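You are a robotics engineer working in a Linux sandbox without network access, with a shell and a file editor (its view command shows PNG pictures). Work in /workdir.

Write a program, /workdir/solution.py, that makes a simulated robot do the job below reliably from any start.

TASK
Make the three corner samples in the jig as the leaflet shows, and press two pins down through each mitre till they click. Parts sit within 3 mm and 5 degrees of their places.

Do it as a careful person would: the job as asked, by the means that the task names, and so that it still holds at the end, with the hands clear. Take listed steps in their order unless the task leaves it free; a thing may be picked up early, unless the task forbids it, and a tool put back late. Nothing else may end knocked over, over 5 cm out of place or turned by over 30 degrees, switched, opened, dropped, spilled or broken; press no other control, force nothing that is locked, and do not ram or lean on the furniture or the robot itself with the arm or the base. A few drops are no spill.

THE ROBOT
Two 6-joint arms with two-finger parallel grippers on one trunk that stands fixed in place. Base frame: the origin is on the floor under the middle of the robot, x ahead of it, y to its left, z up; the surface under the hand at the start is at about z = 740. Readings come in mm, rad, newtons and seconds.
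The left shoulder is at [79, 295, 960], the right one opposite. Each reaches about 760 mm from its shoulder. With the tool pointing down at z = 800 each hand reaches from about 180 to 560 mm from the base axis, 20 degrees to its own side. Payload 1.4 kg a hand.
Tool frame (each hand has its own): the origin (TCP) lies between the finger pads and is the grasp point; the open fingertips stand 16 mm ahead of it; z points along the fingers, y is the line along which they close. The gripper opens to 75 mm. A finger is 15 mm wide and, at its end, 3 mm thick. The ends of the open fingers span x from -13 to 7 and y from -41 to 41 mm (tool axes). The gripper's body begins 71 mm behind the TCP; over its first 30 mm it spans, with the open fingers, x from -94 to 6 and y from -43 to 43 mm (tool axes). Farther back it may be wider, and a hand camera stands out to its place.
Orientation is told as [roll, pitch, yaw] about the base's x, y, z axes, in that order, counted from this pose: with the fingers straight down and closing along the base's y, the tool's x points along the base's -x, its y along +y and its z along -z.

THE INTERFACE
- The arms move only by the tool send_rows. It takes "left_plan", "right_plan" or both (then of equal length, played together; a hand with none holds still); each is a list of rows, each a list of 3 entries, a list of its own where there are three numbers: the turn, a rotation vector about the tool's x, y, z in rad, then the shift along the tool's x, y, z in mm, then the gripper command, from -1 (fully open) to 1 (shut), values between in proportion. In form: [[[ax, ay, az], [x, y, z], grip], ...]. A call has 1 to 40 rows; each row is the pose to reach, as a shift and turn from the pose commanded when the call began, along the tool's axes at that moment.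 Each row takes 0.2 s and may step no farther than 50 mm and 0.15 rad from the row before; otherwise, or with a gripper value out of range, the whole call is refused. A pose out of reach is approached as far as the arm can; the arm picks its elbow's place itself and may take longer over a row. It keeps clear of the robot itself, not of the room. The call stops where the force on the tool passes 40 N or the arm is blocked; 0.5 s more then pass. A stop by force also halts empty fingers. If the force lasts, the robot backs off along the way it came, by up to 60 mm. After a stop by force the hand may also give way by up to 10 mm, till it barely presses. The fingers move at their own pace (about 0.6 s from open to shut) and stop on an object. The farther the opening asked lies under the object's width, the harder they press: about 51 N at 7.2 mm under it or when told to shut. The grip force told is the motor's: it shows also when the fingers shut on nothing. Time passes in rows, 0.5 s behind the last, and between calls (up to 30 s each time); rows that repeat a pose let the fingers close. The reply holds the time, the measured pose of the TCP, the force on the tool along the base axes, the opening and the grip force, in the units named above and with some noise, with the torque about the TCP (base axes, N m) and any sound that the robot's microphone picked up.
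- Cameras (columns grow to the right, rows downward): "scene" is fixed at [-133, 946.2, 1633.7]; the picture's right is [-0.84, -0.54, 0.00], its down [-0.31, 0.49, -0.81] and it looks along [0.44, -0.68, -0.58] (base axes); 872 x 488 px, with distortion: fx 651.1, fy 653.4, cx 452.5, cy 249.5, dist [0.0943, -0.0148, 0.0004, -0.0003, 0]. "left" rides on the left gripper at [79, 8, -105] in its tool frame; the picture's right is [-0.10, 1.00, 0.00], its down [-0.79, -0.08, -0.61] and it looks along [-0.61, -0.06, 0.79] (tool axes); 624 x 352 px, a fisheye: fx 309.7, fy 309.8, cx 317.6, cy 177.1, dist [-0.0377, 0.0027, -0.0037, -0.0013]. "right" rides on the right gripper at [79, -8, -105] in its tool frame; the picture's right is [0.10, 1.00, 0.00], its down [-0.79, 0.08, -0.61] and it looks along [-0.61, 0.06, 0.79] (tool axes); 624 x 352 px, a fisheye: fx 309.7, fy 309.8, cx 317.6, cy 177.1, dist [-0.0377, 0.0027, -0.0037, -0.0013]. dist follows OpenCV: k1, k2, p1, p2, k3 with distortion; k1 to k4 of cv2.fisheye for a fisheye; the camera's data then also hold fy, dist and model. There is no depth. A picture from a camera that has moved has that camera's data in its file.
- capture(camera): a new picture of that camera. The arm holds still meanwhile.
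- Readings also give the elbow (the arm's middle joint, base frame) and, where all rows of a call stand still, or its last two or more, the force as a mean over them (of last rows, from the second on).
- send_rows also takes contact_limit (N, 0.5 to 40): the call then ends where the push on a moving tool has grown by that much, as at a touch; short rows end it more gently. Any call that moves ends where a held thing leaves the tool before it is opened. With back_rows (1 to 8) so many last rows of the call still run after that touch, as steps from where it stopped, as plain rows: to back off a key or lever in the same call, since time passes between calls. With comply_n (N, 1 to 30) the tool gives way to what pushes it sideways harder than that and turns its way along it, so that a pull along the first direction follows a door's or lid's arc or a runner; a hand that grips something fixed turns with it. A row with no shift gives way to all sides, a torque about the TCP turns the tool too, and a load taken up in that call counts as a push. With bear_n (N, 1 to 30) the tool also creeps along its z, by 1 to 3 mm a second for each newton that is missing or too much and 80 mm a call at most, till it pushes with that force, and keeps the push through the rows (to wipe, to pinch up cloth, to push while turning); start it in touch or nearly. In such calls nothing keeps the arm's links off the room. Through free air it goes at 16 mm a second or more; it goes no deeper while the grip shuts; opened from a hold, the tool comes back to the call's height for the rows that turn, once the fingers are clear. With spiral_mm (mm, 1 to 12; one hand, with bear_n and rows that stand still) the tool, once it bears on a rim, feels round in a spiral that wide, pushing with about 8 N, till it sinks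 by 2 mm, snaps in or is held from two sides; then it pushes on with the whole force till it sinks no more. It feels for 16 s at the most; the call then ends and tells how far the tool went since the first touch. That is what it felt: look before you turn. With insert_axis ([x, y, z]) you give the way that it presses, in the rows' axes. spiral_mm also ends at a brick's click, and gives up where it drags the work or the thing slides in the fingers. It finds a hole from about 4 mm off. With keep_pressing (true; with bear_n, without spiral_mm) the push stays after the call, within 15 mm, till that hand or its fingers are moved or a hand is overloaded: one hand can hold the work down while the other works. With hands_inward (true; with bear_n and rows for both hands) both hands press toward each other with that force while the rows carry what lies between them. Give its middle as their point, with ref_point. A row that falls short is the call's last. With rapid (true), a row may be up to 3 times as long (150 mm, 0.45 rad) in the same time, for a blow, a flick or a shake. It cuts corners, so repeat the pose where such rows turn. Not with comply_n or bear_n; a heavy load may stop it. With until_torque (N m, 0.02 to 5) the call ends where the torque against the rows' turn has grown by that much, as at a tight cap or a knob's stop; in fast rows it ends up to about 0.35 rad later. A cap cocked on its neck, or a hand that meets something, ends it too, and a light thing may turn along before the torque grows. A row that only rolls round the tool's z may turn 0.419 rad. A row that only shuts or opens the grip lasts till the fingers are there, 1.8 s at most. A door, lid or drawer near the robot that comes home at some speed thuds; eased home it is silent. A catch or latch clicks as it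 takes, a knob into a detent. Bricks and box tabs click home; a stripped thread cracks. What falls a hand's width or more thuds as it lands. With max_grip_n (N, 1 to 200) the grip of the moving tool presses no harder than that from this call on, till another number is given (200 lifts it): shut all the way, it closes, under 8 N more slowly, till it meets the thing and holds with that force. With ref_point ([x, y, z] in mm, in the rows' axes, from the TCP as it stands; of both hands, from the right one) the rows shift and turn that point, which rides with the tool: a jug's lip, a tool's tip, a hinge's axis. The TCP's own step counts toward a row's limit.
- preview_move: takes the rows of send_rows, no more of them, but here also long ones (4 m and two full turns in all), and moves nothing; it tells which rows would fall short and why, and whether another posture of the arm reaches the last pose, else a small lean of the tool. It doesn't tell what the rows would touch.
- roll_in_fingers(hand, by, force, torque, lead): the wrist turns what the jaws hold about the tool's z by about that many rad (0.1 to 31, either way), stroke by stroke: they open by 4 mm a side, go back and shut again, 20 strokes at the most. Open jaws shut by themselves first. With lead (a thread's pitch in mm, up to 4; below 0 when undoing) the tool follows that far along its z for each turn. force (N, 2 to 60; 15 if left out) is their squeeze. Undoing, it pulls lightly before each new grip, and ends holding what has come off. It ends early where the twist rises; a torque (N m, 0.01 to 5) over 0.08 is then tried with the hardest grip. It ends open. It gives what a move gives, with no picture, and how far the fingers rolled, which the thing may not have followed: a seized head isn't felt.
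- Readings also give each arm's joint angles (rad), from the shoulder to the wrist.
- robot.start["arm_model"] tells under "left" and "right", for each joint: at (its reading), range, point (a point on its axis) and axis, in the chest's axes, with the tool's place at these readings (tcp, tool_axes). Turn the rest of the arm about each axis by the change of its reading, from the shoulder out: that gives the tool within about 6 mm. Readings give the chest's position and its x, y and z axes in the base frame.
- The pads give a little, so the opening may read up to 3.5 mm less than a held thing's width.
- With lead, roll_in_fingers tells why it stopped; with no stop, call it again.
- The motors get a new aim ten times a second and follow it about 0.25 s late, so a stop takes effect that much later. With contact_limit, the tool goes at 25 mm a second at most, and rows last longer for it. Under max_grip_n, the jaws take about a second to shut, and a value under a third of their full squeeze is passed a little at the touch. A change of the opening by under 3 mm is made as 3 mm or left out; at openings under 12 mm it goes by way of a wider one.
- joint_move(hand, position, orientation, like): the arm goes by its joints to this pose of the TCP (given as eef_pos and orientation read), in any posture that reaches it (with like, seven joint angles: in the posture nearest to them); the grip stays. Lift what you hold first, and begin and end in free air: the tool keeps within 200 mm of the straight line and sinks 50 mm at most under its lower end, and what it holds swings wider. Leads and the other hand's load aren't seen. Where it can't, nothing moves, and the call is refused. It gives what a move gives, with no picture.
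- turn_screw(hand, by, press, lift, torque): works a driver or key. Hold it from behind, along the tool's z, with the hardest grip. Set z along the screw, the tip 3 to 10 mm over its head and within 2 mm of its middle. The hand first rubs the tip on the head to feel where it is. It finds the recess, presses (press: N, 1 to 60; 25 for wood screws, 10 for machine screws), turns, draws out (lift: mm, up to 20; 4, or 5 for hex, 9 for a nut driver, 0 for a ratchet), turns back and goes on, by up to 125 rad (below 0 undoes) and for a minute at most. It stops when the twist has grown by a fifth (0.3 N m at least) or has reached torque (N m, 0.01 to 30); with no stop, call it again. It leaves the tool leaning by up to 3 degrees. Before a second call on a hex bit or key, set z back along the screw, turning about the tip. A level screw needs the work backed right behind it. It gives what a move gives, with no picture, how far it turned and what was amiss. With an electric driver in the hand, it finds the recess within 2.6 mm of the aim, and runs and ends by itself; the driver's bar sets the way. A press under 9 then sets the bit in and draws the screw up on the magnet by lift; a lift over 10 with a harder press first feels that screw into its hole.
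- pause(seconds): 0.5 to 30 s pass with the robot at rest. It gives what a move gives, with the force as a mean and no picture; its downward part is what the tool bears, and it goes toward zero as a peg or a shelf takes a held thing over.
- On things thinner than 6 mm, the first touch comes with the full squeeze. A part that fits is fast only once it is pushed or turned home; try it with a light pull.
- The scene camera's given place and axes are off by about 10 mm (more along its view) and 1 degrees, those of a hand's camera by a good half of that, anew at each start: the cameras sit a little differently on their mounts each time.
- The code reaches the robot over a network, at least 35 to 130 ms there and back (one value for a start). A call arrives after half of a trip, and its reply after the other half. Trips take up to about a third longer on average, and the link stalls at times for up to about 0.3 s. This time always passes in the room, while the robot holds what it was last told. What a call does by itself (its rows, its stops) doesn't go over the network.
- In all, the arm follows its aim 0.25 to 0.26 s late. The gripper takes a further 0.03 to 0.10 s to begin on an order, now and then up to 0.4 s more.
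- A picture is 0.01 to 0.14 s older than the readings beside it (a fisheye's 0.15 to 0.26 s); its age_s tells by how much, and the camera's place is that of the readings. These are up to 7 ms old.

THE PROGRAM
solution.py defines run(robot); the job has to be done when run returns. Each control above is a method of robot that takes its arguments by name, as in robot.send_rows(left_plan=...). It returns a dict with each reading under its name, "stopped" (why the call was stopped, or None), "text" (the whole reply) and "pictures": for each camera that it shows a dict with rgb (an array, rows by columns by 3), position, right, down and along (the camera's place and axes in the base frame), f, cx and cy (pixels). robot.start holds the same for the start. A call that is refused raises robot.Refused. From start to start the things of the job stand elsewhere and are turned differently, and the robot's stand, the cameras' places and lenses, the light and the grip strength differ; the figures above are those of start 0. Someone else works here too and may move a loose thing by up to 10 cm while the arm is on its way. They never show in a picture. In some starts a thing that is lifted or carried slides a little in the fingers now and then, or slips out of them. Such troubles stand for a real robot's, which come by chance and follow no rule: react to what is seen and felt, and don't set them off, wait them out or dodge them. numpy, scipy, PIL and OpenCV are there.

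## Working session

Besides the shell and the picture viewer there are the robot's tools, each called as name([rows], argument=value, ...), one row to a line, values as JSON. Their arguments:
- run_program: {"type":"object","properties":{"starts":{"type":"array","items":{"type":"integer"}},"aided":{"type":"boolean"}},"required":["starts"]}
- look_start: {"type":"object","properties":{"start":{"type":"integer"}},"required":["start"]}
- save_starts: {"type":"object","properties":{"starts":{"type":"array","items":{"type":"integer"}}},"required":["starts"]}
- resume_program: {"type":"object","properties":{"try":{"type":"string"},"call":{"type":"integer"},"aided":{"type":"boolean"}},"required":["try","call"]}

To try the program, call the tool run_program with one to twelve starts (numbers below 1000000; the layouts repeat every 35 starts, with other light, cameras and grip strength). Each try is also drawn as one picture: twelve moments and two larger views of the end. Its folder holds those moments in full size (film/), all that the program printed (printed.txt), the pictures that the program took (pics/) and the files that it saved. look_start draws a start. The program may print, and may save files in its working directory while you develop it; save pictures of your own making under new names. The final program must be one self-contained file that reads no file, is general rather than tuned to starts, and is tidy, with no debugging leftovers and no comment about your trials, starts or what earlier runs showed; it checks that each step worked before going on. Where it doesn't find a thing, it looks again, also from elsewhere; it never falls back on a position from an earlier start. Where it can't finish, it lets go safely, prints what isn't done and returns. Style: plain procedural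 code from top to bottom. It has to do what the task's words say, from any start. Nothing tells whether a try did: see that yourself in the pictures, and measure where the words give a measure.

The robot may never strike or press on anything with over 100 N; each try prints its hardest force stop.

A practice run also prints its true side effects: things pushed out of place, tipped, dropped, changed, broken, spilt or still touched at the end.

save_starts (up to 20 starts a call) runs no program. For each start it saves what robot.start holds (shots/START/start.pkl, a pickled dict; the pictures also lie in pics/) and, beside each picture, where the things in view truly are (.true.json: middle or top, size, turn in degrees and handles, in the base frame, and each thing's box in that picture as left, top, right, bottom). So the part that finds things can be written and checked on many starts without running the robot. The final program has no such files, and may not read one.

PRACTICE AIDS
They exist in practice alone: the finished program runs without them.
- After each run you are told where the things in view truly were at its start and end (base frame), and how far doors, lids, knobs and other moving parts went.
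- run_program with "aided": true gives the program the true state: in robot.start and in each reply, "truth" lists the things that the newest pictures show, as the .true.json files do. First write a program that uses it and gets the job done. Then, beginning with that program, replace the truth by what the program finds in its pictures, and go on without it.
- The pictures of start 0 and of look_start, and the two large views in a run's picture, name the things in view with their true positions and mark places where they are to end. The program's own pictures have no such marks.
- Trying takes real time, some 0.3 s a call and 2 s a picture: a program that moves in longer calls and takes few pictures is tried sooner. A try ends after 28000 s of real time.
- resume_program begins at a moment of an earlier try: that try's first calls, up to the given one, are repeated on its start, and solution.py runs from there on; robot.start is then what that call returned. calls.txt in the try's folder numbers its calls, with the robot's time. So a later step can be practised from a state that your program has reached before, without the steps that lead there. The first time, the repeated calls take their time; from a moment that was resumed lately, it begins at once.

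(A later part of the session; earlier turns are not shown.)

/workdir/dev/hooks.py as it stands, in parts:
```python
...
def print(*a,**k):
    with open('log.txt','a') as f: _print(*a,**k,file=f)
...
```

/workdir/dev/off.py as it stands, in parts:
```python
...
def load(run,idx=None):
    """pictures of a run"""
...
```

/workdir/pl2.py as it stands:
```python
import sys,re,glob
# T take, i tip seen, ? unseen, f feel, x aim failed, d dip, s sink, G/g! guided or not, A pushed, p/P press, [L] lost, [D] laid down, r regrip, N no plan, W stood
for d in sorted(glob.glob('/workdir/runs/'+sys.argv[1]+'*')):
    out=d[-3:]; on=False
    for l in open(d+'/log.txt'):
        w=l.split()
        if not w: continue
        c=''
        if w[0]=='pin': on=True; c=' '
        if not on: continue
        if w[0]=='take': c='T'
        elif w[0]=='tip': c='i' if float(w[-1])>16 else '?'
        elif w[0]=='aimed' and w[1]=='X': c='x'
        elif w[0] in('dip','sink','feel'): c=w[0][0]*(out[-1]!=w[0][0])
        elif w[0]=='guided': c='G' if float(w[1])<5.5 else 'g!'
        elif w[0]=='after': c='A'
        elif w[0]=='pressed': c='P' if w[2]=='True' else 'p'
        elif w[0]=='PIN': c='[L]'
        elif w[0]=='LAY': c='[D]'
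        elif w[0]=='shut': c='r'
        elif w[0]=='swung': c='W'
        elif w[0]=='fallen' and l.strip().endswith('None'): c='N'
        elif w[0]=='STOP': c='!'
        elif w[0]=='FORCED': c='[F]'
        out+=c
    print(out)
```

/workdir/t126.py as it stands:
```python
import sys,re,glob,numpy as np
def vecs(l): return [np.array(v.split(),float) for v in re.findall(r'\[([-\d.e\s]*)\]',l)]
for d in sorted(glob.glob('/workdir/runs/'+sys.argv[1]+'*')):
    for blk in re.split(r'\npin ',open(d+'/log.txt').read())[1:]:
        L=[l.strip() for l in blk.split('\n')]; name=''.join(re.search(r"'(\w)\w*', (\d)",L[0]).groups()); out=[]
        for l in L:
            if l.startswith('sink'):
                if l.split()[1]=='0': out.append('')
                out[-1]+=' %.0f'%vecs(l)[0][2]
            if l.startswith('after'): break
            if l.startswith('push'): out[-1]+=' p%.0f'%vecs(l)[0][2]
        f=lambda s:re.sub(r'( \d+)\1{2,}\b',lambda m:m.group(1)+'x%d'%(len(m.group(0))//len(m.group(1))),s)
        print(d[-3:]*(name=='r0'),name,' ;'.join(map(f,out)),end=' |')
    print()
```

View /workdir/tmp/o.png

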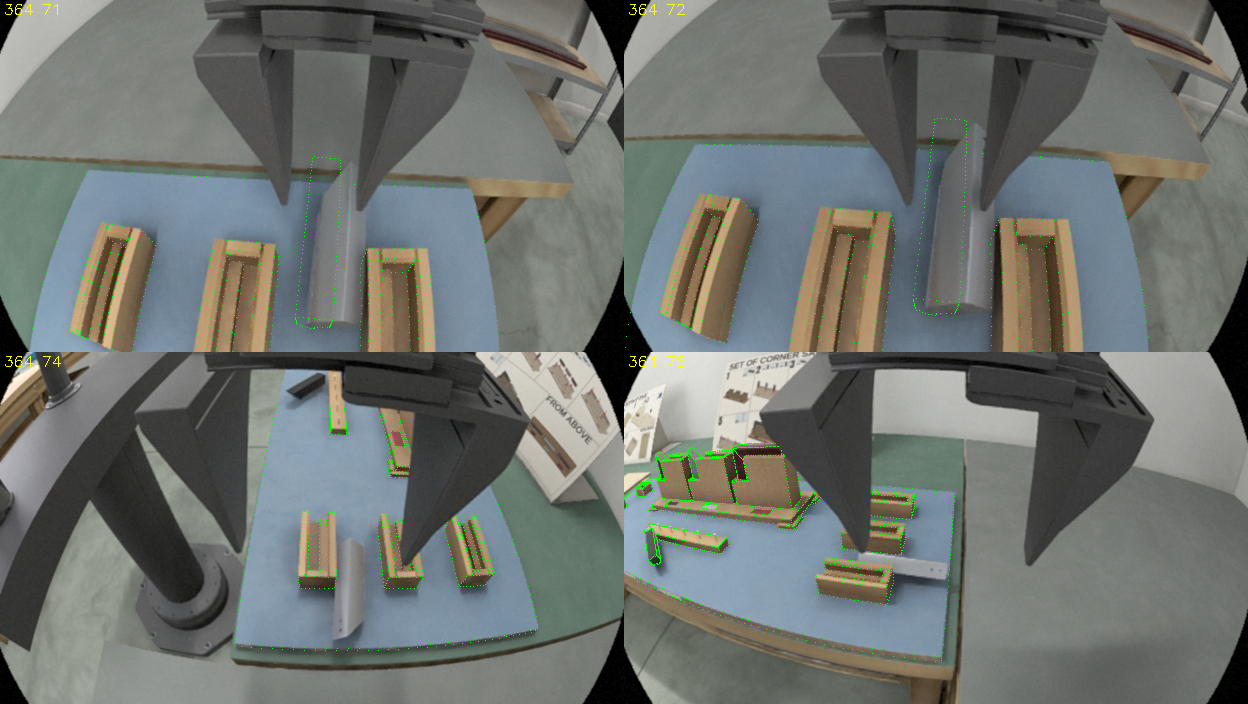

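```bash
cd /workdir && cat dev/off.py dev/truth.py; cat > tmp/q.py <<'E'
import pickle,glob
last=None
for f in sorted(glob.glob('/workdir/runs/046_start364/c*.pkl'))[:100]:
    d=pickle.load(open(f,'rb'))
    ts=[(t['centre'],t['yaw'],t['tilt'],t.get('size')) for t in d['truth'] or [] if 'lying' in t['name'] and t['centre'][1]<-250]
    if ts and ts!=last: print(f[-7:],ts)
    if ts: last=ts
E
python tmp/q.py
```

```text
import os
os.environ['OMP_NUM_THREADS']=os.environ['OPENBLAS_NUM_THREADS']='1'
import glob,sys,time,pickle,json
exec(compile(''.join(open(f).read() for f in sorted(glob.glob('/workdir/src/*.py'))),'src','exec')); exec(open('/workdir/dev/truth.py').read())
np.set_printoptions(precision=2,suppress=True,linewidth=200); cv2.setNumThreads(1)
class Fake:
    def __init__(s,n): s.start=pickle.load(open(f'/workdir/shots/{n}/start.pkl','rb'))
def load(run,idx=None):
    """pictures of a run"""
    if 'board body' not in S: build_models()
    S.update(jig=EYE,pins=list(PIN_PLACES),leaflet=shift((215,0,0)),failed=[]); pics=[]
    for f in sorted(glob.glob(f'/workdir/runs/{run}/c[0-9]*.pkl')):
        if idx is not None and int(f[-7:-4]) not in idx: continue
        d=pickle.load(open(f,'rb')); p=prepared(d['pic']); p['own']=seen_from(d['mount'],hand_items(EYE,d['gap'])); p['tag']=d['tag']; p['n']=int(f[-7:-4]); p['d']=d
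        if d['holds']: p['own']+=seen_from(d['mount'],[(S['leg body'][d['holds']],d['grasp'])])
        pics.append(p); S['board']=d['board']
    S['legs']=[{'kind':k,'colour':c,'body':S['leg body'][k,c],'pose':None} for k in LEG_AXES for c in LEG_COLOURS]
    return pics
def layout_truth(s):
    th=all_truth(s%35); return truth_legs(th,truth_board(th)),[t for t in th if 'sample leg' in t['name']]
def draw(p,items,scale=1,colour=(0,255,0)):
    im=cv2.resize((255*(p['rgb'][:,:,::-1]/255.)**0.75).astype(np.uint8),None,fx=scale,fy=scale,interpolation=cv2.INTER_CUBIC)
    its=seen_from(p['pose'],items)
    for b,T in its:
        P=apply(T,b['points']); ok=cast(its+p['own'],unit(P))[0]>norm(P)-0.7
        for u,v in (project(p,P[ok])+0.5)*scale-0.5: cv2.circle(im,(int(round(u)),int(round(v))),0,colour,-1)
    return im
def run_truth(run):
    th=pickle.load(open(f'/workdir/runs/{run}/truth.pkl','rb')); return truth_legs(th,truth_board(th)),[t for t in th if 'sample leg' in t['name']]
DEV=dict(n=0); note=lambda *a,**k: None
def extra(): return ''
def mm(x): return np.round(x*[1,1,1,1e3,1e3,1e3],1)

def held_truth(*a): return ''
import json,pickle
def truth_legs(things,board):
    """leg dicts from a truth list (colours by order, fallen legs guessed)"""
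    legs=[]; n={'upright':0,'lying':0}
    for t in things:
        if 'sample leg' not in t['name']: continue
        kind=t['name'].split()[0]; colour=('black','grey','red')[n[kind]%3]; n[kind]+=1
        R=rot_z(np.radians(t['yaw']+90))
        if t['tilt']>5: R=R@rot_y(np.radians(t['tilt']))
        T=inv(board)@pose(R,t['centre'])
        legs.append({'kind':kind,'colour':colour,'body':S['leg body'][kind,colour],'pose':T})
    return legs
def truth_board(things):
    t=[t for t in things if 'job board' in t['name']][0]
    return pose(rot_z(np.radians(t['yaw']+90)),(t['centre'][0],t['centre'][1],749))
def all_truth(s):
    out=json.load(open(f'/workdir/shots/{s}/pics/000_scene.true.json'))['things']
    for c in ('left','right'):
        for t in json.load(open(f'/workdir/shots/{s}/pics/000_{c}.true.json'))['things']:
            if not any(u['name']==t['name'] and u['centre']==t['centre'] for u in out): out.append(t)
    return out
003.pkl [([534.0, -309.0, 764.0], 88.0, 0, [100.0, 18.0, 30.0])]
018.pkl [([489.0, -308.0, 762.0], 87.0, 48, [100.0, 18.0, 30.0])]
030.pkl [([489.0, -308.0, 762.0], 87.0, 49, [100.0, 18.0, 30.0])]
052.pkl [([489.0, -308.0, 762.0], 88.0, 49, [100.0, 18.0, 30.0])]
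069.pkl [([489.0, -308.0, 762.0], 88.0, 50, [100.0, 18.0, 30.0])]
072.pkl [([490.0, -308.0, 762.0], 88.0, 46, [100.0, 18.0, 30.0])]
073.pkl [([489.0, -308.0, 762.0], 87.0, 50, [100.0, 18.0, 30.0])]
```

```bash
cd /workdir && cat pv; W=150 ./pv 046_start364 2 "hole|head|held" | tail -n +8 | head -70; python pl2.py 046
```

```text
#!/bin/bash
# pv run_start pinNo [filter] : a pin's log
awk -v k=$2 '/^pin/{n++} n==k' runs/$1/log.txt | sed -E 's/ +/ /g; s/\[ /[/g; s/ \]/]/g; s/([0-9]\.[0-9])[0-9]+/\1/g; s/^ //' | grep -v "^hole${3:+\|$3}" | awk '/^sink/{s=$0; next} {if(s)print s; s=""; print}' | cut -c1-${W:-120}
tip 191 [-0.0 -0.9] 33
ready True False [2.2 -0. 11.6] [10.7 0.4 35.1] lean 0.0 room 6.0 |
aimed X 201 [0, 0]
head 202 -1.7 0.4
tip 202 [-2.2 0.4] 45
ready True False [2.0 -0. 11.6] [10.3 0.3 35.1] lean 0.0 room 6.2 |
aimed 8 211 [-0.2 0.1] | 
held |
dip 212 [-1.0 0.0 -0.5] [-3.7 0.5 1.4] | 
dip 213 [-0.5 0.0 -1.2] [-1.1 0.2 3.3] | 
head 215 -0.5 0.4
tip 215 [2.9 1.1] 26
ready True False [2.6 -0. 10.4] [9.6 0.2 34.4] lean 0.0 room 7.0 |
aimed 9 225 [-0.0 0.0] | 
held |
dip 226 [1.2 0.3 -1.3] [-1.5 0. 0.5] | 
dip 227 [2.2 0.7 -2.0] [2.8 0.8 2.7] | 
sink 3 [0.8 0.8 22.7] [3.3 -0.5 2.5] | 
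head 234 -2.7 0.4
tip 234 [-0.2 -1.6] 36
ready True True [1.5 -0. 9.5] [9.1 1.1 33.3] lean 0.0 room 8.3 |
aimed 4 239 [0.4 -0.2] | 
feel 240 [0.1 0.5 -0.0] |
feel 241 [0.2 0.5 -0.1] |
head 243 -1.2 0.4
tip 243 [-0.0 -0.1] 36
ready True False [1.4 -0. 9.5] [8.9 1.2 33.3] lean 0.0 room 8.3 |
aimed 3 247 [-0.4 0.0] | 
held |
dip 248 [2.3 1.6 -0.0] [0.2 -0.1 0.] | 
dip 249 [2.9 2.5 -1.1] [2. -0.4 3.1] | 
dip 250 [3.7 2.6 -1.2] [2.3 -0.7 5.2] | 
head 252 -1.0 0.4
tip 252 [2.5 3.4] 37
ready True False [1.6 -0. 8.4] [9.4 1.5 32.0] lean 0.0 room 9.3 |
aimed 2 255 [0.0 -0.1] | 
held |
dip 256 [1.0 0.4 -0.0] [-3.9 1.3 0.9] | 
dip 257 [1.6 0.5 -0.0] [1.6 0.2 4.7] | 
head 259 -1.0 0.4
tip 259 [-0.2 0.7] 34
ready True False [1.8 -0. 8.3] [9.2 1.3 32.1] lean 0.0 room 9.3 |
aimed 4 264 [0.3 -0.1] | 
held |
dip 265 [0.9 1.3 0.1] [-5. 1.1 0.9] | 
dip 266 [2.1 1.3 -0.2] [-4.6 0.6 0.5] | 
head 268 -1.0 0.4
tip 268 [-0.6 0.0] 35
ready True False [2.0 -0. 8.2] [8.7 1.3 32.2] lean 0.1 room 9.3 |
aimed 4 273 [-0.4 0.0] | 
held |
dip 274 [-1.0 1.1 -0.1] [1.9 -0.6 4.4] | 
dip 275 [-0.8 1.1 -0.1] [1.6 -0.8 4.8] | 
head 277 -1.2 0.4
tip 277 [0.0 0.2] 35
ready True False [2.0 -0. 8.1] [8.6 1.2 32.2] lean 0.1 room 9.4 |
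aimed 2 280 [-0.2 0.3] | 
held |
dip 281 [0.4 1.7 -0.1] [1.4 -0.5 3.8] | 
dip 282 [0.5 1.7 -0.0] [1.6 0.8 3.8] | 
head 284 -1.2 0.4
tip 284 [0.8 0.1] 32
ready True False [2. -0. 8.1] [9.1 1.3 32.0] lean 0.0 room 9.4 |
aimed X 294 [0, 0]
head 295 -1.2 0.4
tip 295 [0.7 0.0] 37
ready True False [1.9 -0. 8.1] [9.4 1.3 31.9] lean 0.0 room 9.4 |
aimed 4 300 [-0.1 -0.0] | 
held |
dip 301 [3.7 2.4 -0.1] [-2.9 0.6 0.8] | 
353 TididsGAdP TidsGAdP TidididsGAdP TidsGAdP TidididsGAdP TididsGAdP
357 TidididsGAdP TidididsGAdP TididsGAdP TididsGAdP TidsGAdP TididsGAdP
362 TidsGAdP Tid!d[L]TN TididididixidsGAxpdP TidsGAdP TidsGAdpdpdP TidsididsGAdP
364 TidididsGAdP Tixixididsifidididididixid
366 TididsGAdP TidsGAdP TidsGAdP TididsGAdP TididsGAdP TidsGAdP
383 TididsGAdP TididsGAdP TididsGAdP TidsGAdP TididsGAdpdpdpdpdpdpdpdpdpdp[L]TrN TidsGAdP
385 TididsGAdP TidididididididsGAdP TidsGAdP TidsGAdpdpdpdpdpdpdpdpdpdp[L]TN TidsGAdP TidsGAdP
389 TidsGAdP TidsGAdP TidididsGAdP TidsGAdP TidsGAdP TidsGAdP
390 TidsGAdP TidsGAdP TidsGAdP TidsGAdP TidsGAdP TididididididsGAdP
393 TidsGAdP TidsGAdP TididsGAdP TidsGAdP TidsGAdP TididsGAdP
396 Tids????![L]rWifidididsGAdP Tids????[D][L]rWixfixidsGAdpdpdpdpdpdpdpdpdpdp[L]TrWifidididsifididsiWifidsifiWifidiWif????W????[D][L]r
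398 TidsGAdP TidsGAdpdP TidsGAdpdpdpdpdpdpdpdpdpdp[L]TN TidsGAdP TidsGAdP TidididsGAdP
```

```bash
cd /workdir && cat > t127.py <<'E'
import re,glob,sys,numpy as np
np.set_printoptions(precision=1,suppress=True,linewidth=200)
PS=[(0, 0), (0, 0), (-1.3, 0), (1.3, 0), (0, 1.2), (0, -1.2), (0, 0), (-2.4, 0), (-1.2, 1.2), (-1.2, -1.2),(1.2, 1.2), (1.2, -1.2), (2.4, 0), (0, 0)]
def arr(s): return np.array([float(x) for x in s.split()])
for f in sorted(glob.glob('runs/%s_*/log.txt'%sys.argv[1])):
    txt=open(f).read().split('\npin ')[1:]
    for n,t in enumerate(txt):
        L=t.split('\n'); m=re.search(r"\('(\w+)', array\(\[(.*?)\]",L[0])
        if not m: continue
        pitch,py,yaw=arr(m.group(2).replace(',',' ')); k=-1; out=[]; state=0; feel=False
        for i,l in enumerate(L):
            if 'PIN LOST' in l or 'after' in l: break
            if ' aimed' in l and 'feel' not in L[i+1]:
                k+=1
                if 'aimed X' in l: out.append('X'); continue
                ac=arr(re.search(r'\[(.*?)\]',l).group(1)); c,s=np.cos(yaw),np.sin(yaw); aside=np.array([[c,-s],[s,c]])@PS[k%14]
                d=[arr(re.search(r'\[(.*?)\]',x).group(1)) for x in L[i+2:i+5] if ' dip' in x]
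                if not d: continue
                ok=d[-1][2]<-2.5
                out.append('%s%s d%s'%('IN ' if ok else '',d[0],d[0][:2]-(aside-ac)))
        if len(out)>1: print(f[-11:-8],n,m.group(1)[0],pitch,' | '.join(out).replace('[ ','[').replace('  ',' '))
E
python t127.py 046
```

```text
353 0 r 0.4 [1.  0.3 -0.3] d[0.9 0.3] | IN [-2.8 -0.3 -5.8] d[-2.8 -0.5]
353 2 l 0.7 [0.2 -0.  0.4] d[0.4 -0.2] | [1.3 -0.4 0.2] d[0.9 -0.3] | IN [-1.1 0.5 -2.2] d[0.4 -0.2]
353 4 r 0.5 [1.3 0.5 -0.1] d[1.3 0.5] | [2.1 1.3 -0.6] d[2.1 0.9] | IN [-2.5 -0.7 -5.6] d[-0.8 -0.3]
353 5 l 0.7 [0.3 -0.4 0.5] d[0.8 -0.4] | IN [-1.3 0.3 -2.9] d[-0.4 0.1]
357 0 r 0.4 [-1.1 -0.3 -1.1] d[-0.6 -0. ] | [1.  1. -0.3] d[0.9 0.8] | IN [-1.6 -1.1 -2.2] d[-0.7 -0.5]
357 1 l 0.5 [0.6 -0.4 -0.3] d[0.1 -0. ] | [0.5 -0.5 0.4] d[0.3 -0.3] | IN [-1.9 0.1 -2.9] d[-0.6 0.2]
357 2 l 0.3 [0.7 0.1 -0.5] d[0.9 0.2] | IN [-1.2 0.2 -5.2] d[-1.2 0.1]
357 3 r 0.4 [2.  1.1 -0.1] d[1.6 0.9] | IN [-0.3 -0.2 -1.6] d[0.1 -0. ]
357 5 l 0.3 [1.9 -0.4 0.2] d[1.7 -0.3] | IN [-1.7 -0.1 -5.3] d[-1.5 0.5]
362 2 l 0.5 [2.5 -0.3 -1. ] d[2.3 -0.3] | [1. -0.1 -0.4] d[1.6 -0.4] | [-0.9 0.7 -0.2] d[0.2 0.9] | [2.2 -0.4 -0.1] d[0.8 -0.2] | X | IN [-1.1 0.3 -6.5] d[-0.6 1.1]
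362 5 l 0.5 [3. -0.6 -1.3] d[3.7 -0.7] | [1.8 -0.2 0.1] d[1.9 -0.2] | IN [-2.1 0.6 -5.3] d[-1.3 0.4]
364 0 r 0.7 [1.2 0.7 -0.3] d[1.6 1.1] | [0.8 0.6 -0.1] d[0.9 0.6] | IN [-1.3 -0.6 -2.9] d[-0.1 -0. ]
364 1 l 0.4 X | X | [-1.1 0.1 -0.6] d[-0.1 0. ] | [1.2 0.3 -1.3] d[-0.1 0.5] | [2.4 1.7 -0.1] d[1.8 0.5] | [1.1 0.5 -0. ] d[1.3 1.5] | [0.9 1.3 0.2] d[1.2 1.2] | [-1.1 1.1 -0.1] d[0.9 0.9] | [0.4 1.8 -0.1] d[1.2 0.8] | X | [3.7 2.4 -0.2] d[2.3 1.3]
366 0 r 0.7 [0.4 -0.1 -0.4] d[0.4 0.2] | IN [-1.1 -0.5 -2.9] d[-0.9 -0.5]
366 3 r 0.6 [1.5 0.8 -0.3] d[0.8 0.5] | IN [-0.7 -0.5 -0.3] d[-0.7 -0.3]
366 4 l 0.5 [0.6 0.2 0.2] d[-0.2 0.4] | IN [-1.5 0.6 -4.3] d[-1.4 0.6]
383 0 r 0.4 [1.  0.8 -0.4] d[0.8 0.8] | IN [-1.1 -0.2 -2.8] d[-0.6 -0.1]
383 1 l 0.5 [1.1 -0.7 0. ] d[1.4 -0.5] | IN [-1.7 0.7 -2.1] d[-0.9 0.5]
383 2 l 0.3 [1.9 0.1 -0.2] d[2.3 0. ] | IN [-0.5 0.3 -2.2] d[-0.6 0.3]
383 4 l 0.5 [1.2 -0.6 0.1] d[1. -0.3] | IN [-1.4 0.4 -7.8] d[-1.5 0.9]
385 0 r 0.5 [2.5 1.1 -0.3] d[1.8 0.9] | IN [-0.6 0. -5.3] d[-0.1 0.1]
385 1 l 0.4 [0.8 -0.1 0.5] d[0.7 -0.1] | [0.9 -0.2 0.4] d[0.8 -0.3] | [-0.2 0.6 -0.2] d[0.7 0.3] | [1.7 -0.3 -0.1] d[0. 0.2] | [1.4 0.9 0.2] d[0.8 -0.2] | [-0.1 -1.2 0.2] d[0.7 -0.2] | IN [-0.5 -0.1 -3.5] d[-0.1 0.1]
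389 2 l 0.4 [-1.  1. -0.2] d[-0.6 1.1] | [1.8 0.6 -0.2] d[1.7 0.9] | IN [-2.4 -0. -4.9] d[-1.1 0.1]
390 5 l 0.1 [-1.7 0.4 0.1] d[-1.2 0.2] | [-1.  0.2 0.2] d[-0.7 0.2] | [-2.5 0.9 -0.1] d[-1.  0.3] | [1.6 0.2 0. ] d[-0.  0.1] | [-0.4 1.6 -0. ] d[-0.5 0.3] | IN [-0.6 -1.1 -2.8] d[-0.6 0.4]
393 2 l 0.2 [0.9 -0.1 0.3] d[0.9 -0.1] | IN [-2. -0. -6.] d[-1.9 0.2]
393 5 l 0.2 [1.1 0.2 0.2] d[1.1 0. ] | IN [-1.9 0.3 -7.2] d[-1.2 0.1]
398 5 r 0.7 [0.2 0.5 0.1] d[0.2 0.2] | [0.2 0.5 -0. ] d[0.4 0.5] | IN [-1. -0.5 -2.4] d[-0.2 -0.1]
```

```bash
cd /workdir && awk -v k=1 '/^pin/{n++} n==k' runs/046_start396/log.txt | sed -E 's/ +/ /g; s/\[ /[/g; s/ \]/]/g; s/([0-9]\.[0-9])[0-9]+/\1/g; s/^ //' | grep -v "^hole" | head -42 | cut -c1-110; echo; awk -v k=3 '/^pin/{n++} n==k' runs/046_start398/log.txt | sed -E 's/ +/ /g; s/\[ /[/g; s/ \]/]/g; s/([0-9]\.[0-9])[0-9]+/\1/g; s/^ //' | grep -v "^hole" | head -36 | cut -c1-110; grep -h guided runs/046_*/log.txt | sed -E 's/ +/ /g; s/\[ /[/g; s/ \]/]/g; s/([0-9]\.[0-9])[0-9]+/\1/g; s/^ guided //; s/\|.*//' | tr '\n' ';'
```

```text
pin ('red', 0) ('right', array([0.5 , 0.1, 0.3])) t 565 
take -60.0 gap 2.6 [1.4 0.3 10.7]
head 78 -1.5 0.8
tip 78 [-2.7 -0.3] 37
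ready True False [0.9 -0. 10.4] [11.2 0.3 33.1] lean 0.0 room 7.9 | err [0.3 -0.1 0.6] t19 est t17
aimed 4 83 [-0.0 0.2] | [0.6 0. 31.] t2
held | err [-0. -0.8 -3.5] t2 est t1
dip 84 [-1.9 -0.9 -4.4] [-4. -0.9 -1.5] | [0.6 -1. 20.] t0
sink 0 [-0.6 -0.3 18.6] [3.2 0.5 1.] | [1.6 0. 18.] t0
sink 1 [-1.5 -0.6 18.] [-0.5 -0.3 0.8] | [0.6 0. 18.] t1
sink 2 [-1.3 -0.5 18.0] [-3.3 -0.9 1.5] | [0.6 0. 18.] t1
sink 3 [-1.0 -0.3 17.9] [-2.1 -0.9 1.9] | [0.6 0. 18.] t1
sink 4 [-2.0 -0.7 17.9] [-2.8 -0.4 1.9] | [-0.4 -1. 18.] t1
sink 5 [-1.3 -0.6 17.8] [-1.5 -0.8 3.7] | [0.6 0. 18.] t1
sink 6 [-1.4 -0.3 17.7] [-1.6 -0.4 2.5] | [0.6 0. 18.] t1
sink 7 [-1.8 -0.9 17.7] [-2.1 0.2 3.1] | [0.6 -1. 18.] t1
sink 8 [-1.2 -0.8 17.6] [-2. -1.8 3.] | [0.6 -1. 17.] t1
sink 9 [-1.8 -0.5 17.6] [1.4 -0.1 2.8] | [0.6 0. 17.] t2
sink 10 [-2.5 -1.0 17.5] [-2.7 -0.3 1.] | [-0.4 -1. 17.] t1
sink 11 [-1.0 -0.8 17.5] [-2.9 -0.9 3.7] | [0.6 -1. 17.] t1
sink 12 [-1.9 -0.5 17.4] [2.1 0.3 3.6] | [0.6 0. 17.] t2
sink 13 [-2.5 -0.9 17.5] [-1.7 0.2 3.2] | [-0.4 -1. 17.] t1
sink 14 [-0.8 -0.6 17.5] [-3.8 -1.9 3.8] | [0.6 -1. 17.] t2
sink 15 [-2.1 -0.3 17.4] [4.4 0.9 3.2] | [-0.4 0. 17.] t2
sink 16 [-2.4 -0.9 17.3] [-1.8 -0.2 2.3] | [-0.4 -1. 17.] t1
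sink 17 [-0.8 -0.6 17.4] [-3.6 -2. 2.4] | [0.6 -1. 17.] t2
sink 18 [-1.9 -0.2 17.3] [2.3 0.3 3.2] | [0.6 0. 17.] t2
sink 19 [-2.7 -1.1 17.3] [-0.7 0.6 2.2] | [-0.4 -1. 17.] t1
sink 20 [-0.7 -0.6 17.4] [-3.8 -1.5 3.6] | [0.6 -1. 17.] t2
sink 21 [-1.9 -0.1 17.3] [2.1 0.2 2.8] | [0.6 0. 17.] t2
sink 22 [-2.2 -1.0 17.3] [-0.2 1. 3.2] | [-0.4 -1. 17.] t1
sink 23 [-0.7 -0.6 17.3] [-4. -1. 3.3] | [0.6 -1. 17.] t2
head 111 -2.5 0.5
tip 111 [9.7 4.9] 1
head 112 -0.7 0.4
tip 112 [2.4 -7.1] 1
head 113 -0.7 0.5
tip 113 [-13.3 -7.6] 2
head 114 -0.7 0.4
tip 114 [-7.1 -2.3] 2
STOP right stopped in row 6 (right hand): the held thing left the tool; the commanded pose is now the measured
PIN LOST [-128.4 -90.8 63.5] 

pin ('black', 0) ('right', array([0.7 , 0.1, 0.4])) t 1091 
take 100.0 gap 2.6 [2.1 -0.5 11.8]
head 175 -1.0 0.8
tip 175 [0.0 -0.1] 44
ready True False [1.7 0. 11.7] [18.1 0.0 30.6] lean 0.0 room 6.7 | err [-0.9 0.3 1.4] t34 est t33
aimed 1 177 [-0.1 -0.1] | [1.6 1. 31.] t2
held | err [-0.4 -0.3 0.1] t2 est t1
dip 178 [-0.5 -0.3 -2.0] [-2.6 -1.3 -0.5] | [0.6 0. 22.] t3
dip 179 [-1.1 -0.6 -6.3] [-1.8 -0.4 0.4] | [-0.4 0. 18.] t4
sink 0 [-0.1 0.1 16.7] [1. 0.4 1.7] | [0.6 0. 17.] t3
sink 1 [-0.1 -0.7 16.7] [1. 1.6 2.5] | [0.6 0. 17.] t2
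sink 2 [0.4 -0.6 16.7] [-2.4 -1.3 3.3] | [0.6 0. 17.] t3
sink 3 [0.6 -0.1 16.7] [0.2 -1.1 2.2] | [0.6 0. 17.] t4
sink 4 [0.6 -0.2 16.6] [1.5 0. 3.] | [0.6 0. 17.] t4
sink 5 [2.0 -0.1 13.9] [-1.7 -0.9 2.9] | [2.6 1. 17.] t12
sink 6 [2.1 0.4 13.4] [2. 0.5 2.7] | [2.6 1. 17.] t13
guided 3.1 [1.4 -0.7 15.] | [2.6 0. 18.] t13
push 4 [1.1 -0.0 13.2] [-2.2 -1.9 3.] 2.6 | [1.6 1. 16.] t13 
push 8 [1.4 0.0 12.4] [-1.9 -0.5 8.] 2.6 | [2.6 1. 16.] t14 
push 12 [1.8 0.1 12.2] [-0.9 -0.1 11.9] 2.6 | [2.6 1. 16.] t15 
push 16 [3.6 -0.4 11.3] [-0.6 -0.7 16.5] 2.6 | [2.6 1. 15.] t16 
after 194 12.3 | [2.6 1. 15.] t16
aimed 3 198 [-0.1 -0.1] | [1.6 1. 18.] t17
dip 199 [0.4 0.2 14.2] [0.1 1.2 -0.2] | [2.6 2. 18.] t21
dip 200 [0.4 0.2 12.0] [0.6 0.6 0.5] | [4.6 2. 18.] t26
push 4 [-6.9 -3.4 1.0] [0.8 0.4 3.8] 0.0 | 
push 8 [-7.0 -3.4 0.8] [-0.3 -1. 6.9] 0.0 | 
push 12 [-7.0 -3.4 0.6] [-1.9 0.3 11.7] 0.0 | 
push 16 [-7.1 -3.3 0.4] [-0.6 -0.7 16.6] 0.0 | 
pressed 204 False | 
aimed 1 206 [0.2 0.2] | [1.6 1. 18.] t19
dip 207 [-3.0 -1.7 10.0] [0.8 0.5 0.1] | [-0.4 2. 19.] t15
push 4 [-5.8 -3.2 0.8] [0.1 0.4 3.2] 0.0 | 
push 8 [-6.5 -3.2 0.7] [-1.9 -1.2 6.5] 0.0 | 
push 12 [-6.5 -3.1 0.5] [0. 0.7 13.7] 0.0 | 
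pressed 210 False | 
2.5 [-0.2 0.0 11.6] ;1.5 [0.5 -0.5 10.3] ;2.1 [-1.1 0.7 11.9] ;2.0 [-0.2 -0.4 12.0] ;2.5 [0.5 -0.7 12.4] ;1.0 [-0.1 0.1 10.1] ;1.8 [0.9 -0.0 10.9] ;2.3 [-1.8 -0.1 10.4] ;2.5 [0.3 -0.4 12.4] ;1.6 [-0.8 -0.6 12.1] ;2.3 [-0.2 0.4 15.6] ;2.0 [-0.5 -0.6 13.0] ;2.2 [0.7 -0.2 10.3] ;1.9 [-1.0 -1.4 14.0] ;2.3 [-0.8 -0.9 11.2] ;1.8 [0.2 0.9 17.4] ;1.2 [-1.8 -0.3 11.1] ;2.0 [-1.1 -0.0 12.8] ;1.9 [-1.8 -0.9 10.7] ;2.3 [-0.5 -0.5 11.8] ;2.1 [-0.2 -0.5 10.2] ;1.7 [0.2 0.3 12.4] ;1.5 [-0.2 -0.2 9.3] ;2.9 [-0.6 -1.0 15.0] ;2.3 [-1.2 0.4 11.3] ;2.1 [-1.4 -0.0 10.6] ;2.3 [-0.0 -1.2 16.2] ;1.5 [-1.2 -0.0 11.1] ;1.9 [-4.6 -0.7 10.3] ;1.8 [-0.2 -0.0 11.8] ;2.8 [0.4 -0.6 12.1] ;2.3 [0.2 -0.6 12.2] ;2.6 [0.8 -0.7 12.0] ;2.3 [-0.6 -0.2 11.9] ;1.8 [-0.2 0.7 10.3] ;1.2 [0.1 -1.6 13.0] ;2.6 [0.3 -1.0 10.3] ;1.9 [-0.2 -0.7 12.2] ;2.0 [-1.1 -0.9 12.6] ;1.8 [0.5 -1.2 12.0] ;1.4 [-0.5 -0.1 12.6] ;2.2 [0.1 -0.5 17.7] ;3.4 [0.4 -0.6 10.8] ;2.6 [-0.5 -0.3 13.0] ;2.8 [0.7 -0.9 15.4] ;2.9 [0.0 -0.2 13.5] ;2.1 [-0.1 -0.0 14.6] ;2.3 [-0.8 -0.7 13.4] ;2.7 [-0.1 0.3 10.8] ;2.4 [0.3 -1.0 13.1] ;2.8 [0.3 0.0 14.0] ;2.3 [1.2 -0.6 10.3] ;1.7 [-0.5 -0.1 12.9] ;2.7 [-1.3 -0.2 11.7] ;2.4 [0.5 -0.9 13.1] ;1.2 [-6.2 -1.2 4.0] ;3.1 [-1.7 0.5 13.5] ;1.7 [0.8 -0.2 8.4] ;3.1 [1.4 -0.7 15.] ;1.6 [-0.7 -0.2 11.0] ;1.9 [-0.4 -0.0 12.7] ;1.9 [-1.1 -0.9 11.8] ;
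```

```bash
cd /workdir && python t126.py 046 | cut -c1-200 | head -80; grep -n "HOLES_Y\|STATION_Y\|PIN_LENGTH =" src/c_models.py
```

```text
353 r0  17 16 11 p10 p9 p6 | g0  16x4 15 10 p9 p8 p6 | b0  17 12 p10 p9 p7 | r1  17x3 12 p10 p9 p6 | g1  14 12 p10 p8 p8 | b1  17 14 10 p10 p9 p9 p8 |
357 r0  17x6 16 14 11 p10 p9 p9 | g0  16 16 15 10 p10 p9 p7 | b0  16 14 12 p10 p9 p7 | r1  17 17 16 12 p10 p10 p7 | g1  15 13 p11 p9 p8 p7 | b1  16x5 13 p12 p11 p9 p7 |
362 r0  16x10 15 10 p10 p8 p6 | g0  | b0  17 16x3 13 p10 p9 p9 p8 | r1  16 15 11 p9 p9 p7 p7 | g1  16 13 p9 p8 p8 | b1  24x4 ; 16 14 11 p10 p9 p8 p8 |
364 r0  17 13 p10 p9 p7 | b0  23x4 |
366 r0  16x5 10 p10 p9 p8 | g0  16 16 12 p11 p9 p8 p6 | b0  18 16 16 10 p7 | r1  16x7 15 13 p10 p9 p8 p6 | g1  15 9 p9 p9 p6 | b1  16x12 13 p13 p7 |
383 r0  17 17 16 16 15 11 p11 p9 p7 | g0  17 17 14 11 p10 p9 p8 | b0  16x4 12 p10 p10 p6 | r1  16x4 14 11 p10 p9 p8 p7 | g1  6 p6 | b1  16 14 11 p10 p10 p8 p8 |
385 r0  17 17 16x8 13 p10 p9 p7 | g0  16 16 12 p9 p8 p8 p8 | b0  16x3 10 p10 p8 p6 | r1  17x3 16 16 12 p10 p9 p8 p6 | g1  16x12 15 14 10 p10 p9 p8 p6 | b1  16 16 15x6 14x7 12 p12 p12 p11 p6 |
389 r0  16x4 18 16 10 p9 p8 p6 | g0  16x3 12 p10 p9 p8 p6 | b0  16x4 15 12 p10 p9 p8 p8 | r1  16x8 13 p9 p9 p7 | g1  16 15 12 p10 p9 p7 | b1  16x4 15 14 13 p11 p9 p9 p6 |
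390 r0  16x12 11 p10 p8 p6 | g0  16x10 12 p10 p10 p8 p6 | b0  16 16 15 14 12 p11 p9 p8 p6 | r1  17 17 16 14 13 p10 p9 p8 p6 | g1  18 13 p11 p10 p9 p5 | b1  16 15 13 p13 p10 p9 p5 |
393 r0  16x9 10 p10 p8 p7 | g0  17 16x7 15x7 9 p8 p8 p7 p5 | b0  17x3 16 13 p12 p9 p5 | r1  16x13 15 10 p10 p8 p6 | g1  17 16 16 12 p10 p9 p8 p6 | b1  16 14 10 p9 p8 p8 p6 |
396 r0  19 18x11 17 18 18 17x9 ; 16 13 p10 p9 p8 p6 | g0  17x6 18 17 16x3 17 17 16 17x3 16x6 17 ; 20 21 20x3 19 19 18 18 17 2 p2 |
398 r0  17 16 14 13 p11 p9 p8 p8 | g0  23 23 20 16 15 14 8 p8 p7 p7 | b0  17x5 14 13 p13 p12 p12 p11 | r1  16x6 11 p10 p8 p7 | g1  16x4 15 14 12 p12 p9 p7 p7 | b1  14 12 p11 p9 p8 p8 |
6:STATION_Y = {'red': -125.0, 'grey': 0.0, 'black': 125.0}
11:HOLES_Y = (43.0, 34.0)  # along a lying leg, from its middle
13:PIN_LENGTH = 25.0
42:    for colour, y in STATION_Y.items():
71:    y = STATION_Y[leg['colour']]
```

```bash
cd /workdir && W=190 ./pv 046_start362 2 | head -40; ls runs/046_start362 | grep -v '^c[0-9]'; grep -n "corner pin" runs/046_start362/*.txt | head
```

```text
pin ('grey', 0) ('left', array([0.7 , -0.2, -0.4])) t 961 
take 20.0 gap 2.4 [1.4 -0.1 11.9]
head 148 -0.7 0.2
tip 148 [-1.7 -0.0] 34
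ready True False [1.3 0. 11.7] [16.1 -0.0 31.8] lean 0.0 room 6.9 |
aimed 6 155 [0.2 0.3] | 
held |
dip 156 [-1.7 0.7 -1.1] [-0.9 0.1 1.7] | 
STOP left stopped in row 4 (left hand): the held thing left the tool; the commanded pose is now the measured one stopped in row 4 (left hand): the held thing left the tool; the commanded pos
dip 157 [-2.7 1.3 -7.1] [0.9 -0.2 0.2] | 
PIN LOST [57.6 43.7 130.0] 
take 42.0 gap 14.0 [1.6 -0.0 10.3]
seek 45 165 0.5 [111.4 42.2 0.5] [0.6 0.8 0.0] | true [23. -82. 101.] t0 d [95.9 134.2 -99.8] along 158.7 est t93
refit 167 0.5 [111.9 42.2 0.5] [0.5 0.8 0.0] 24.5 0.0 0.1 | true [23. -82. 101.] t0 d [96.1 134.4 -99.8] along 159.0 est t93
seek 70 169 0.5 [111.6 42.1 0.5] [0.5 0.8 0.0] | unseen
refit 171 0.5 [111.9 42.0 0.5] [0.5 0.8 0.0] 24.5 0.0 0.1 | true [-95. 62. 12.] t3 d [214.1 -9.7 -10.8] along 113.4 est t93
seek 100 173 0.6 [111.2 42.0 0.5] [0.6 0.8 0.0] | unseen
refit 175 0.6 [111.2 42.0 0.5] [0.6 0.8 0.0] 24.0 0.0 0.1 | true [-95. 62. 12.] t3 d [213.8 -10. -10.8] along 120.4 est t93
seek 100 177 0.6 [111.2 41.9 0.4] [0.6 0.8 0.0] | unseen
refit 179 0.6 [111.2 41.9 0.5] [0.6 0.8 0.0] 24.0 0.0 0.1 | true [23. -82. 101.] t0 d [95.8 133.9 -99.8] along 158.4 est t93
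fallen (array([126.0, 61.4, 1.9]), array([-0.6 , -0.8 , -0.0])) None
S.pkl
calls.txt
film
film.png
log.txt
pics
printed.txt
sends.pkl
solution.py
```

```bash
cd /workdir && python ov.py 3 2 220,60,420,290 plain 046_start362:155,156,157 && cp tmp/o.png tmp/o1.png && python ov.py 2 1 plain 046_start362:166,167,170,171 && python - <<'E'
import cv2,numpy as np
a=cv2.imread('/workdir/tmp/o1.png'); b=cv2.imread('/workdir/tmp/o.png'); w=max(a.shape[1],b.shape[1])
cv2.imwrite('/workdir/tmp/o.png',np.vstack([np.pad(x,((0,0),(0,w-x.shape[1]),(0,0))) for x in (a,b)]))
E
cat src/c_models.py | sed -n 1,75p
```

```text
# ---------------------------------------------------------------- the things of the job

LEG_COLOURS = ('red', 'grey', 'black')
STATION_Y = {'red': -125.0, 'grey': 0.0, 'black': 125.0}
BEADS = {'red': 'gold', 'grey': 'grey', 'black': 'silver'}
LEG_AXES = {'upright': [0, 1, 2], 'lying': [0, 2, 1]}  # the axes along its thickness, its width and its length
JIG_X = 60.4
POCKET_RIM, CHANNEL_RIM, SAMPLE_TOP = 56.4, 98.7, 111.5
HOLES_Y = (43.0, 34.0)  # along a lying leg, from its middle
PIN_PLACES = [np.array([-60.0, 100.0 - 40 * k, 25.0]) for k in range(6)]  # the tops of their heads
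PIN_LENGTH = 25.0


def wall(axis, a0, a1, inner, outer, z0, z1):
    """A wall along an axis, with a lead-in on its inner side."""
    lead = inner + 2.1 * np.sign(outer - inner)
    return prism(axis, a0, a1, [(inner, z0), (outer, z0), (outer, z1), (lead, z1), (inner, z1 - 2.3)])


def board_body():
    wood = [box(-71.8, -47.6, -112.2, 112.2, 0, 11.6)]
    for x, inward in ((6.1, 1), (114.4, -1)):
        for s in (1, -1):
            wood += [box(x, x + 30.3 * inward, 204.2 * s, 198.9 * s, 0, 5.7),
                     box(x, x + 5.3 * inward, 198.9 * s, 173.9 * s, 0, 5.7)]
    for x, y in ((-90, 300), (-5, 370), (80, 335)):
        for s in (1, -1):
            wood += [wall(0, x - 17.4, x + 17.4, y + 15.1 * s, y + 23.1 * s, 0, 21.8),
                     wall(1, y - 15.1, y + 15.1, x + 9.4 * s, x + 17.4 * s, 0, 21.8),
                     wall(1, -368.2, -290.5, x + 0.4 + 9.4 * s, x + 0.4 + 17.4 * s, 0, 24.7)]
        wood += [wall(0, x - 9, x + 9.8, -360.2, -368.2, 0, 24.7), box(x - 9, x + 9.8, -360.2, -290.5, 0, 7.1),
                 box(x + 2.3, x + 9.8, -360.2, -290.5, 7.1, 13.4)]
    flat = [(box(-164.5, 164.5, -429.6, 429.6, -9, 0), 'blue'), (box(-215, 420, -440, 440, -40, -9), 'green')]
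    return make_body(flat + [(corners, 'wood') for corners in wood])


def jig_body():
    x, half, outer = JIG_X, 9.43, 17.4
    wood, patches = [box(15.5, 104.7, -194.9, 194.9, 0, 11.4)], []
    for colour, y in STATION_Y.items():
        wood += [wall(0, x - outer, x + outer, y + 50.3, y + 58.2, 11.4, POCKET_RIM),
                 box(x - outer, x + outer, y - 57.9, y + 19.7, 11.4, 81.4),
                 box(x + 1.95, x + half, y - 50, y + 19.7, 81.4, 87.3),
                 wall(0, x - half, x + half, y - 50, y - 57.9, 81.4, CHANNEL_RIM)]
        for s in (1, -1):
            wood += [wall(1, y + 19.7, y + 50.3, x + half * s, x + outer * s, 11.4, POCKET_RIM),
                     wall(1, y - 57.9, y + 19.7, x + half * s, x + outer * s, 81.4, CHANNEL_RIM)]
        patches.append((box(20.5, 36.5, y - 25, y + 15, 11.4, 11.7), 'black' if colour == 'black' else colour + ' patch'))
    return make_body([(corners, 'wood') for corners in wood] + patches)


def leg_body(kind, colour):
    """A leg about its middle, with the axes that it has in the jig."""
    order = LEG_AXES[kind]
    profile = ([(0, 0), (23.8, 0), (23.8, 15.4), (20.7, 17.7), (0, 17.7)],
               [(23.8, 8), (29.8, 8), (29.8, 11), (23.8, 15.4)])  # (from the outer face, from the back)
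    body = make_body([(np.array([(9 - v, 15 - u, a) for u, v in part for a in (-50, 50 - u)])[:, order], colour)
                      for part in profile], step=2.5)
    back, outer, end = np.moveaxis(body['planes'][:, :, order], -1, 0)
    if colour == 'red':
        body['material'][(back > 0.9) | (outer < -0.9)] = MATERIAL['brown']
    body['material'][0, (back[0] < -0.7) & (outer[0] < -0.4)] = MATERIAL[BEADS[colour]]
    body['material'][np.abs(end) > 0.5] = MATERIAL['cut']
    return body


def seat(leg):
    """Where a leg belongs."""
    y = STATION_Y[leg['colour']]
    middle = (JIG_X, y + 35, SAMPLE_TOP - 50) if leg['kind'] == 'upright' else (JIG_X, y, SAMPLE_TOP - 15)
    return S['jig'] @ shift(middle)
```

View /workdir/tmp/o.png

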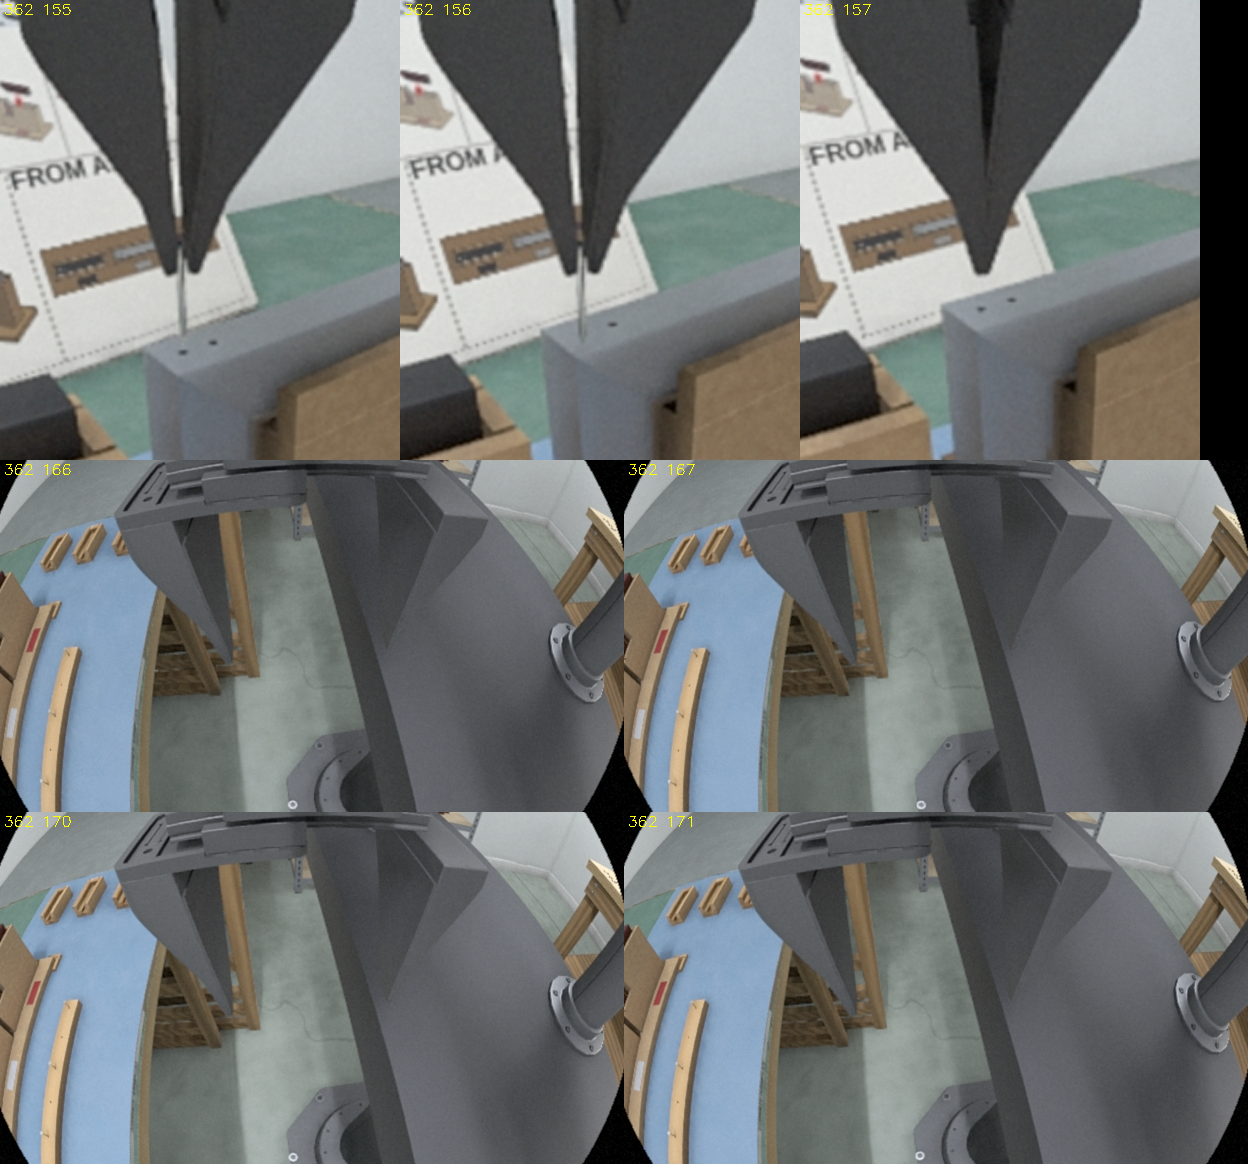

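```bash
cd /workdir && python ov.py 6 2.5 275,90,360,270 plain 046_start396:78,83,109,110,111,113 046_start383:$(awk -v k=5 '/^pin/{n++} n==k' runs/046_start383/log.txt | grep -E "tip|aimed|dip" | head -8 | awk '{print ($1=="aimed")?$3:$2}' | tail -n 7 | head -6| paste -sd,); awk -v k=5 '/^pin/{n++} n==k' runs/046_start383/log.txt | grep -v hole| head -18 | cut -c1-130; python - <<'E'
import pickle,numpy as np
for n in (109,110,111,112,113,114):
    d=pickle.load(open('/workdir/runs/046_start396/c%03d.pkl'%n,'rb')); print(n,d['gap'],[(t['centre'],t['tilt']) for t in d['truth'] if t['name']=='corner pin' and t['centre'][2]>775])
E
```

```text
pin ('grey', 1) ('left', array([ 0.5 , -0.47, -0.55])) t 908 
  take -20.0 gap 2.5 [ 1.61  0.39 11.94]
    head 216 -0.75 0.72
    tip 216 [ 0.2  -0.37] 23
   ready True False [ 1.73  0.   11.96] [13.65  0.21 33.93] lean 0.01 room 6.3 | err [0.2 0.6 0.2] t18 est t20
   aimed 1 218 [-0.18  0.34] | [ 1.6 -2.  33. ] t1
   held | err [ 0.   0.9 -1.4] t1 est t1
   dip 219 [ 1.22 -0.64  0.06] [0.  0.  3.8] | [ 1.6 -1.  25. ] t0
   dip 220 [ 1.39 -0.63 -0.07] [-1.5  1.5  3.4] | [ 2.6 -1.  25. ] t0
    head 222 -0.75 0.61
    tip 222 [-2.24 -0.37] 31
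   ready True False [ 1.87 -0.   11.82] [11.93  0.2  34.7 ] lean 0.06 room 6.3 | err [ 0.9 -0.3  0.1] t18 est t15
   aimed 5 228 [-0.11  0.54] | [-3.4  2.  34. ] t31
   held | err [ 4.4 -3.  -3.1] t31 est t2
   dip 229 [-1.4   0.41 -7.83] [0.  0.1 0.3] | 
   sink 0 [-7.22  1.91  6.47] [-2.1  0.6  0.8] | 
   guided 1.9 [-4.68 -0.75 10.31] | 
   push 4 [-6.32  0.42  6.41] [ 0.4 -1.   5.4] 2.5 |  
109 2.6 [([591.0, -115.0, 865.0], 2)]
110 2.6 [([591.0, -115.0, 865.0], 2)]
111 2.6 []
112 2.6 []
113 2.6 []
114 2.6 []
```

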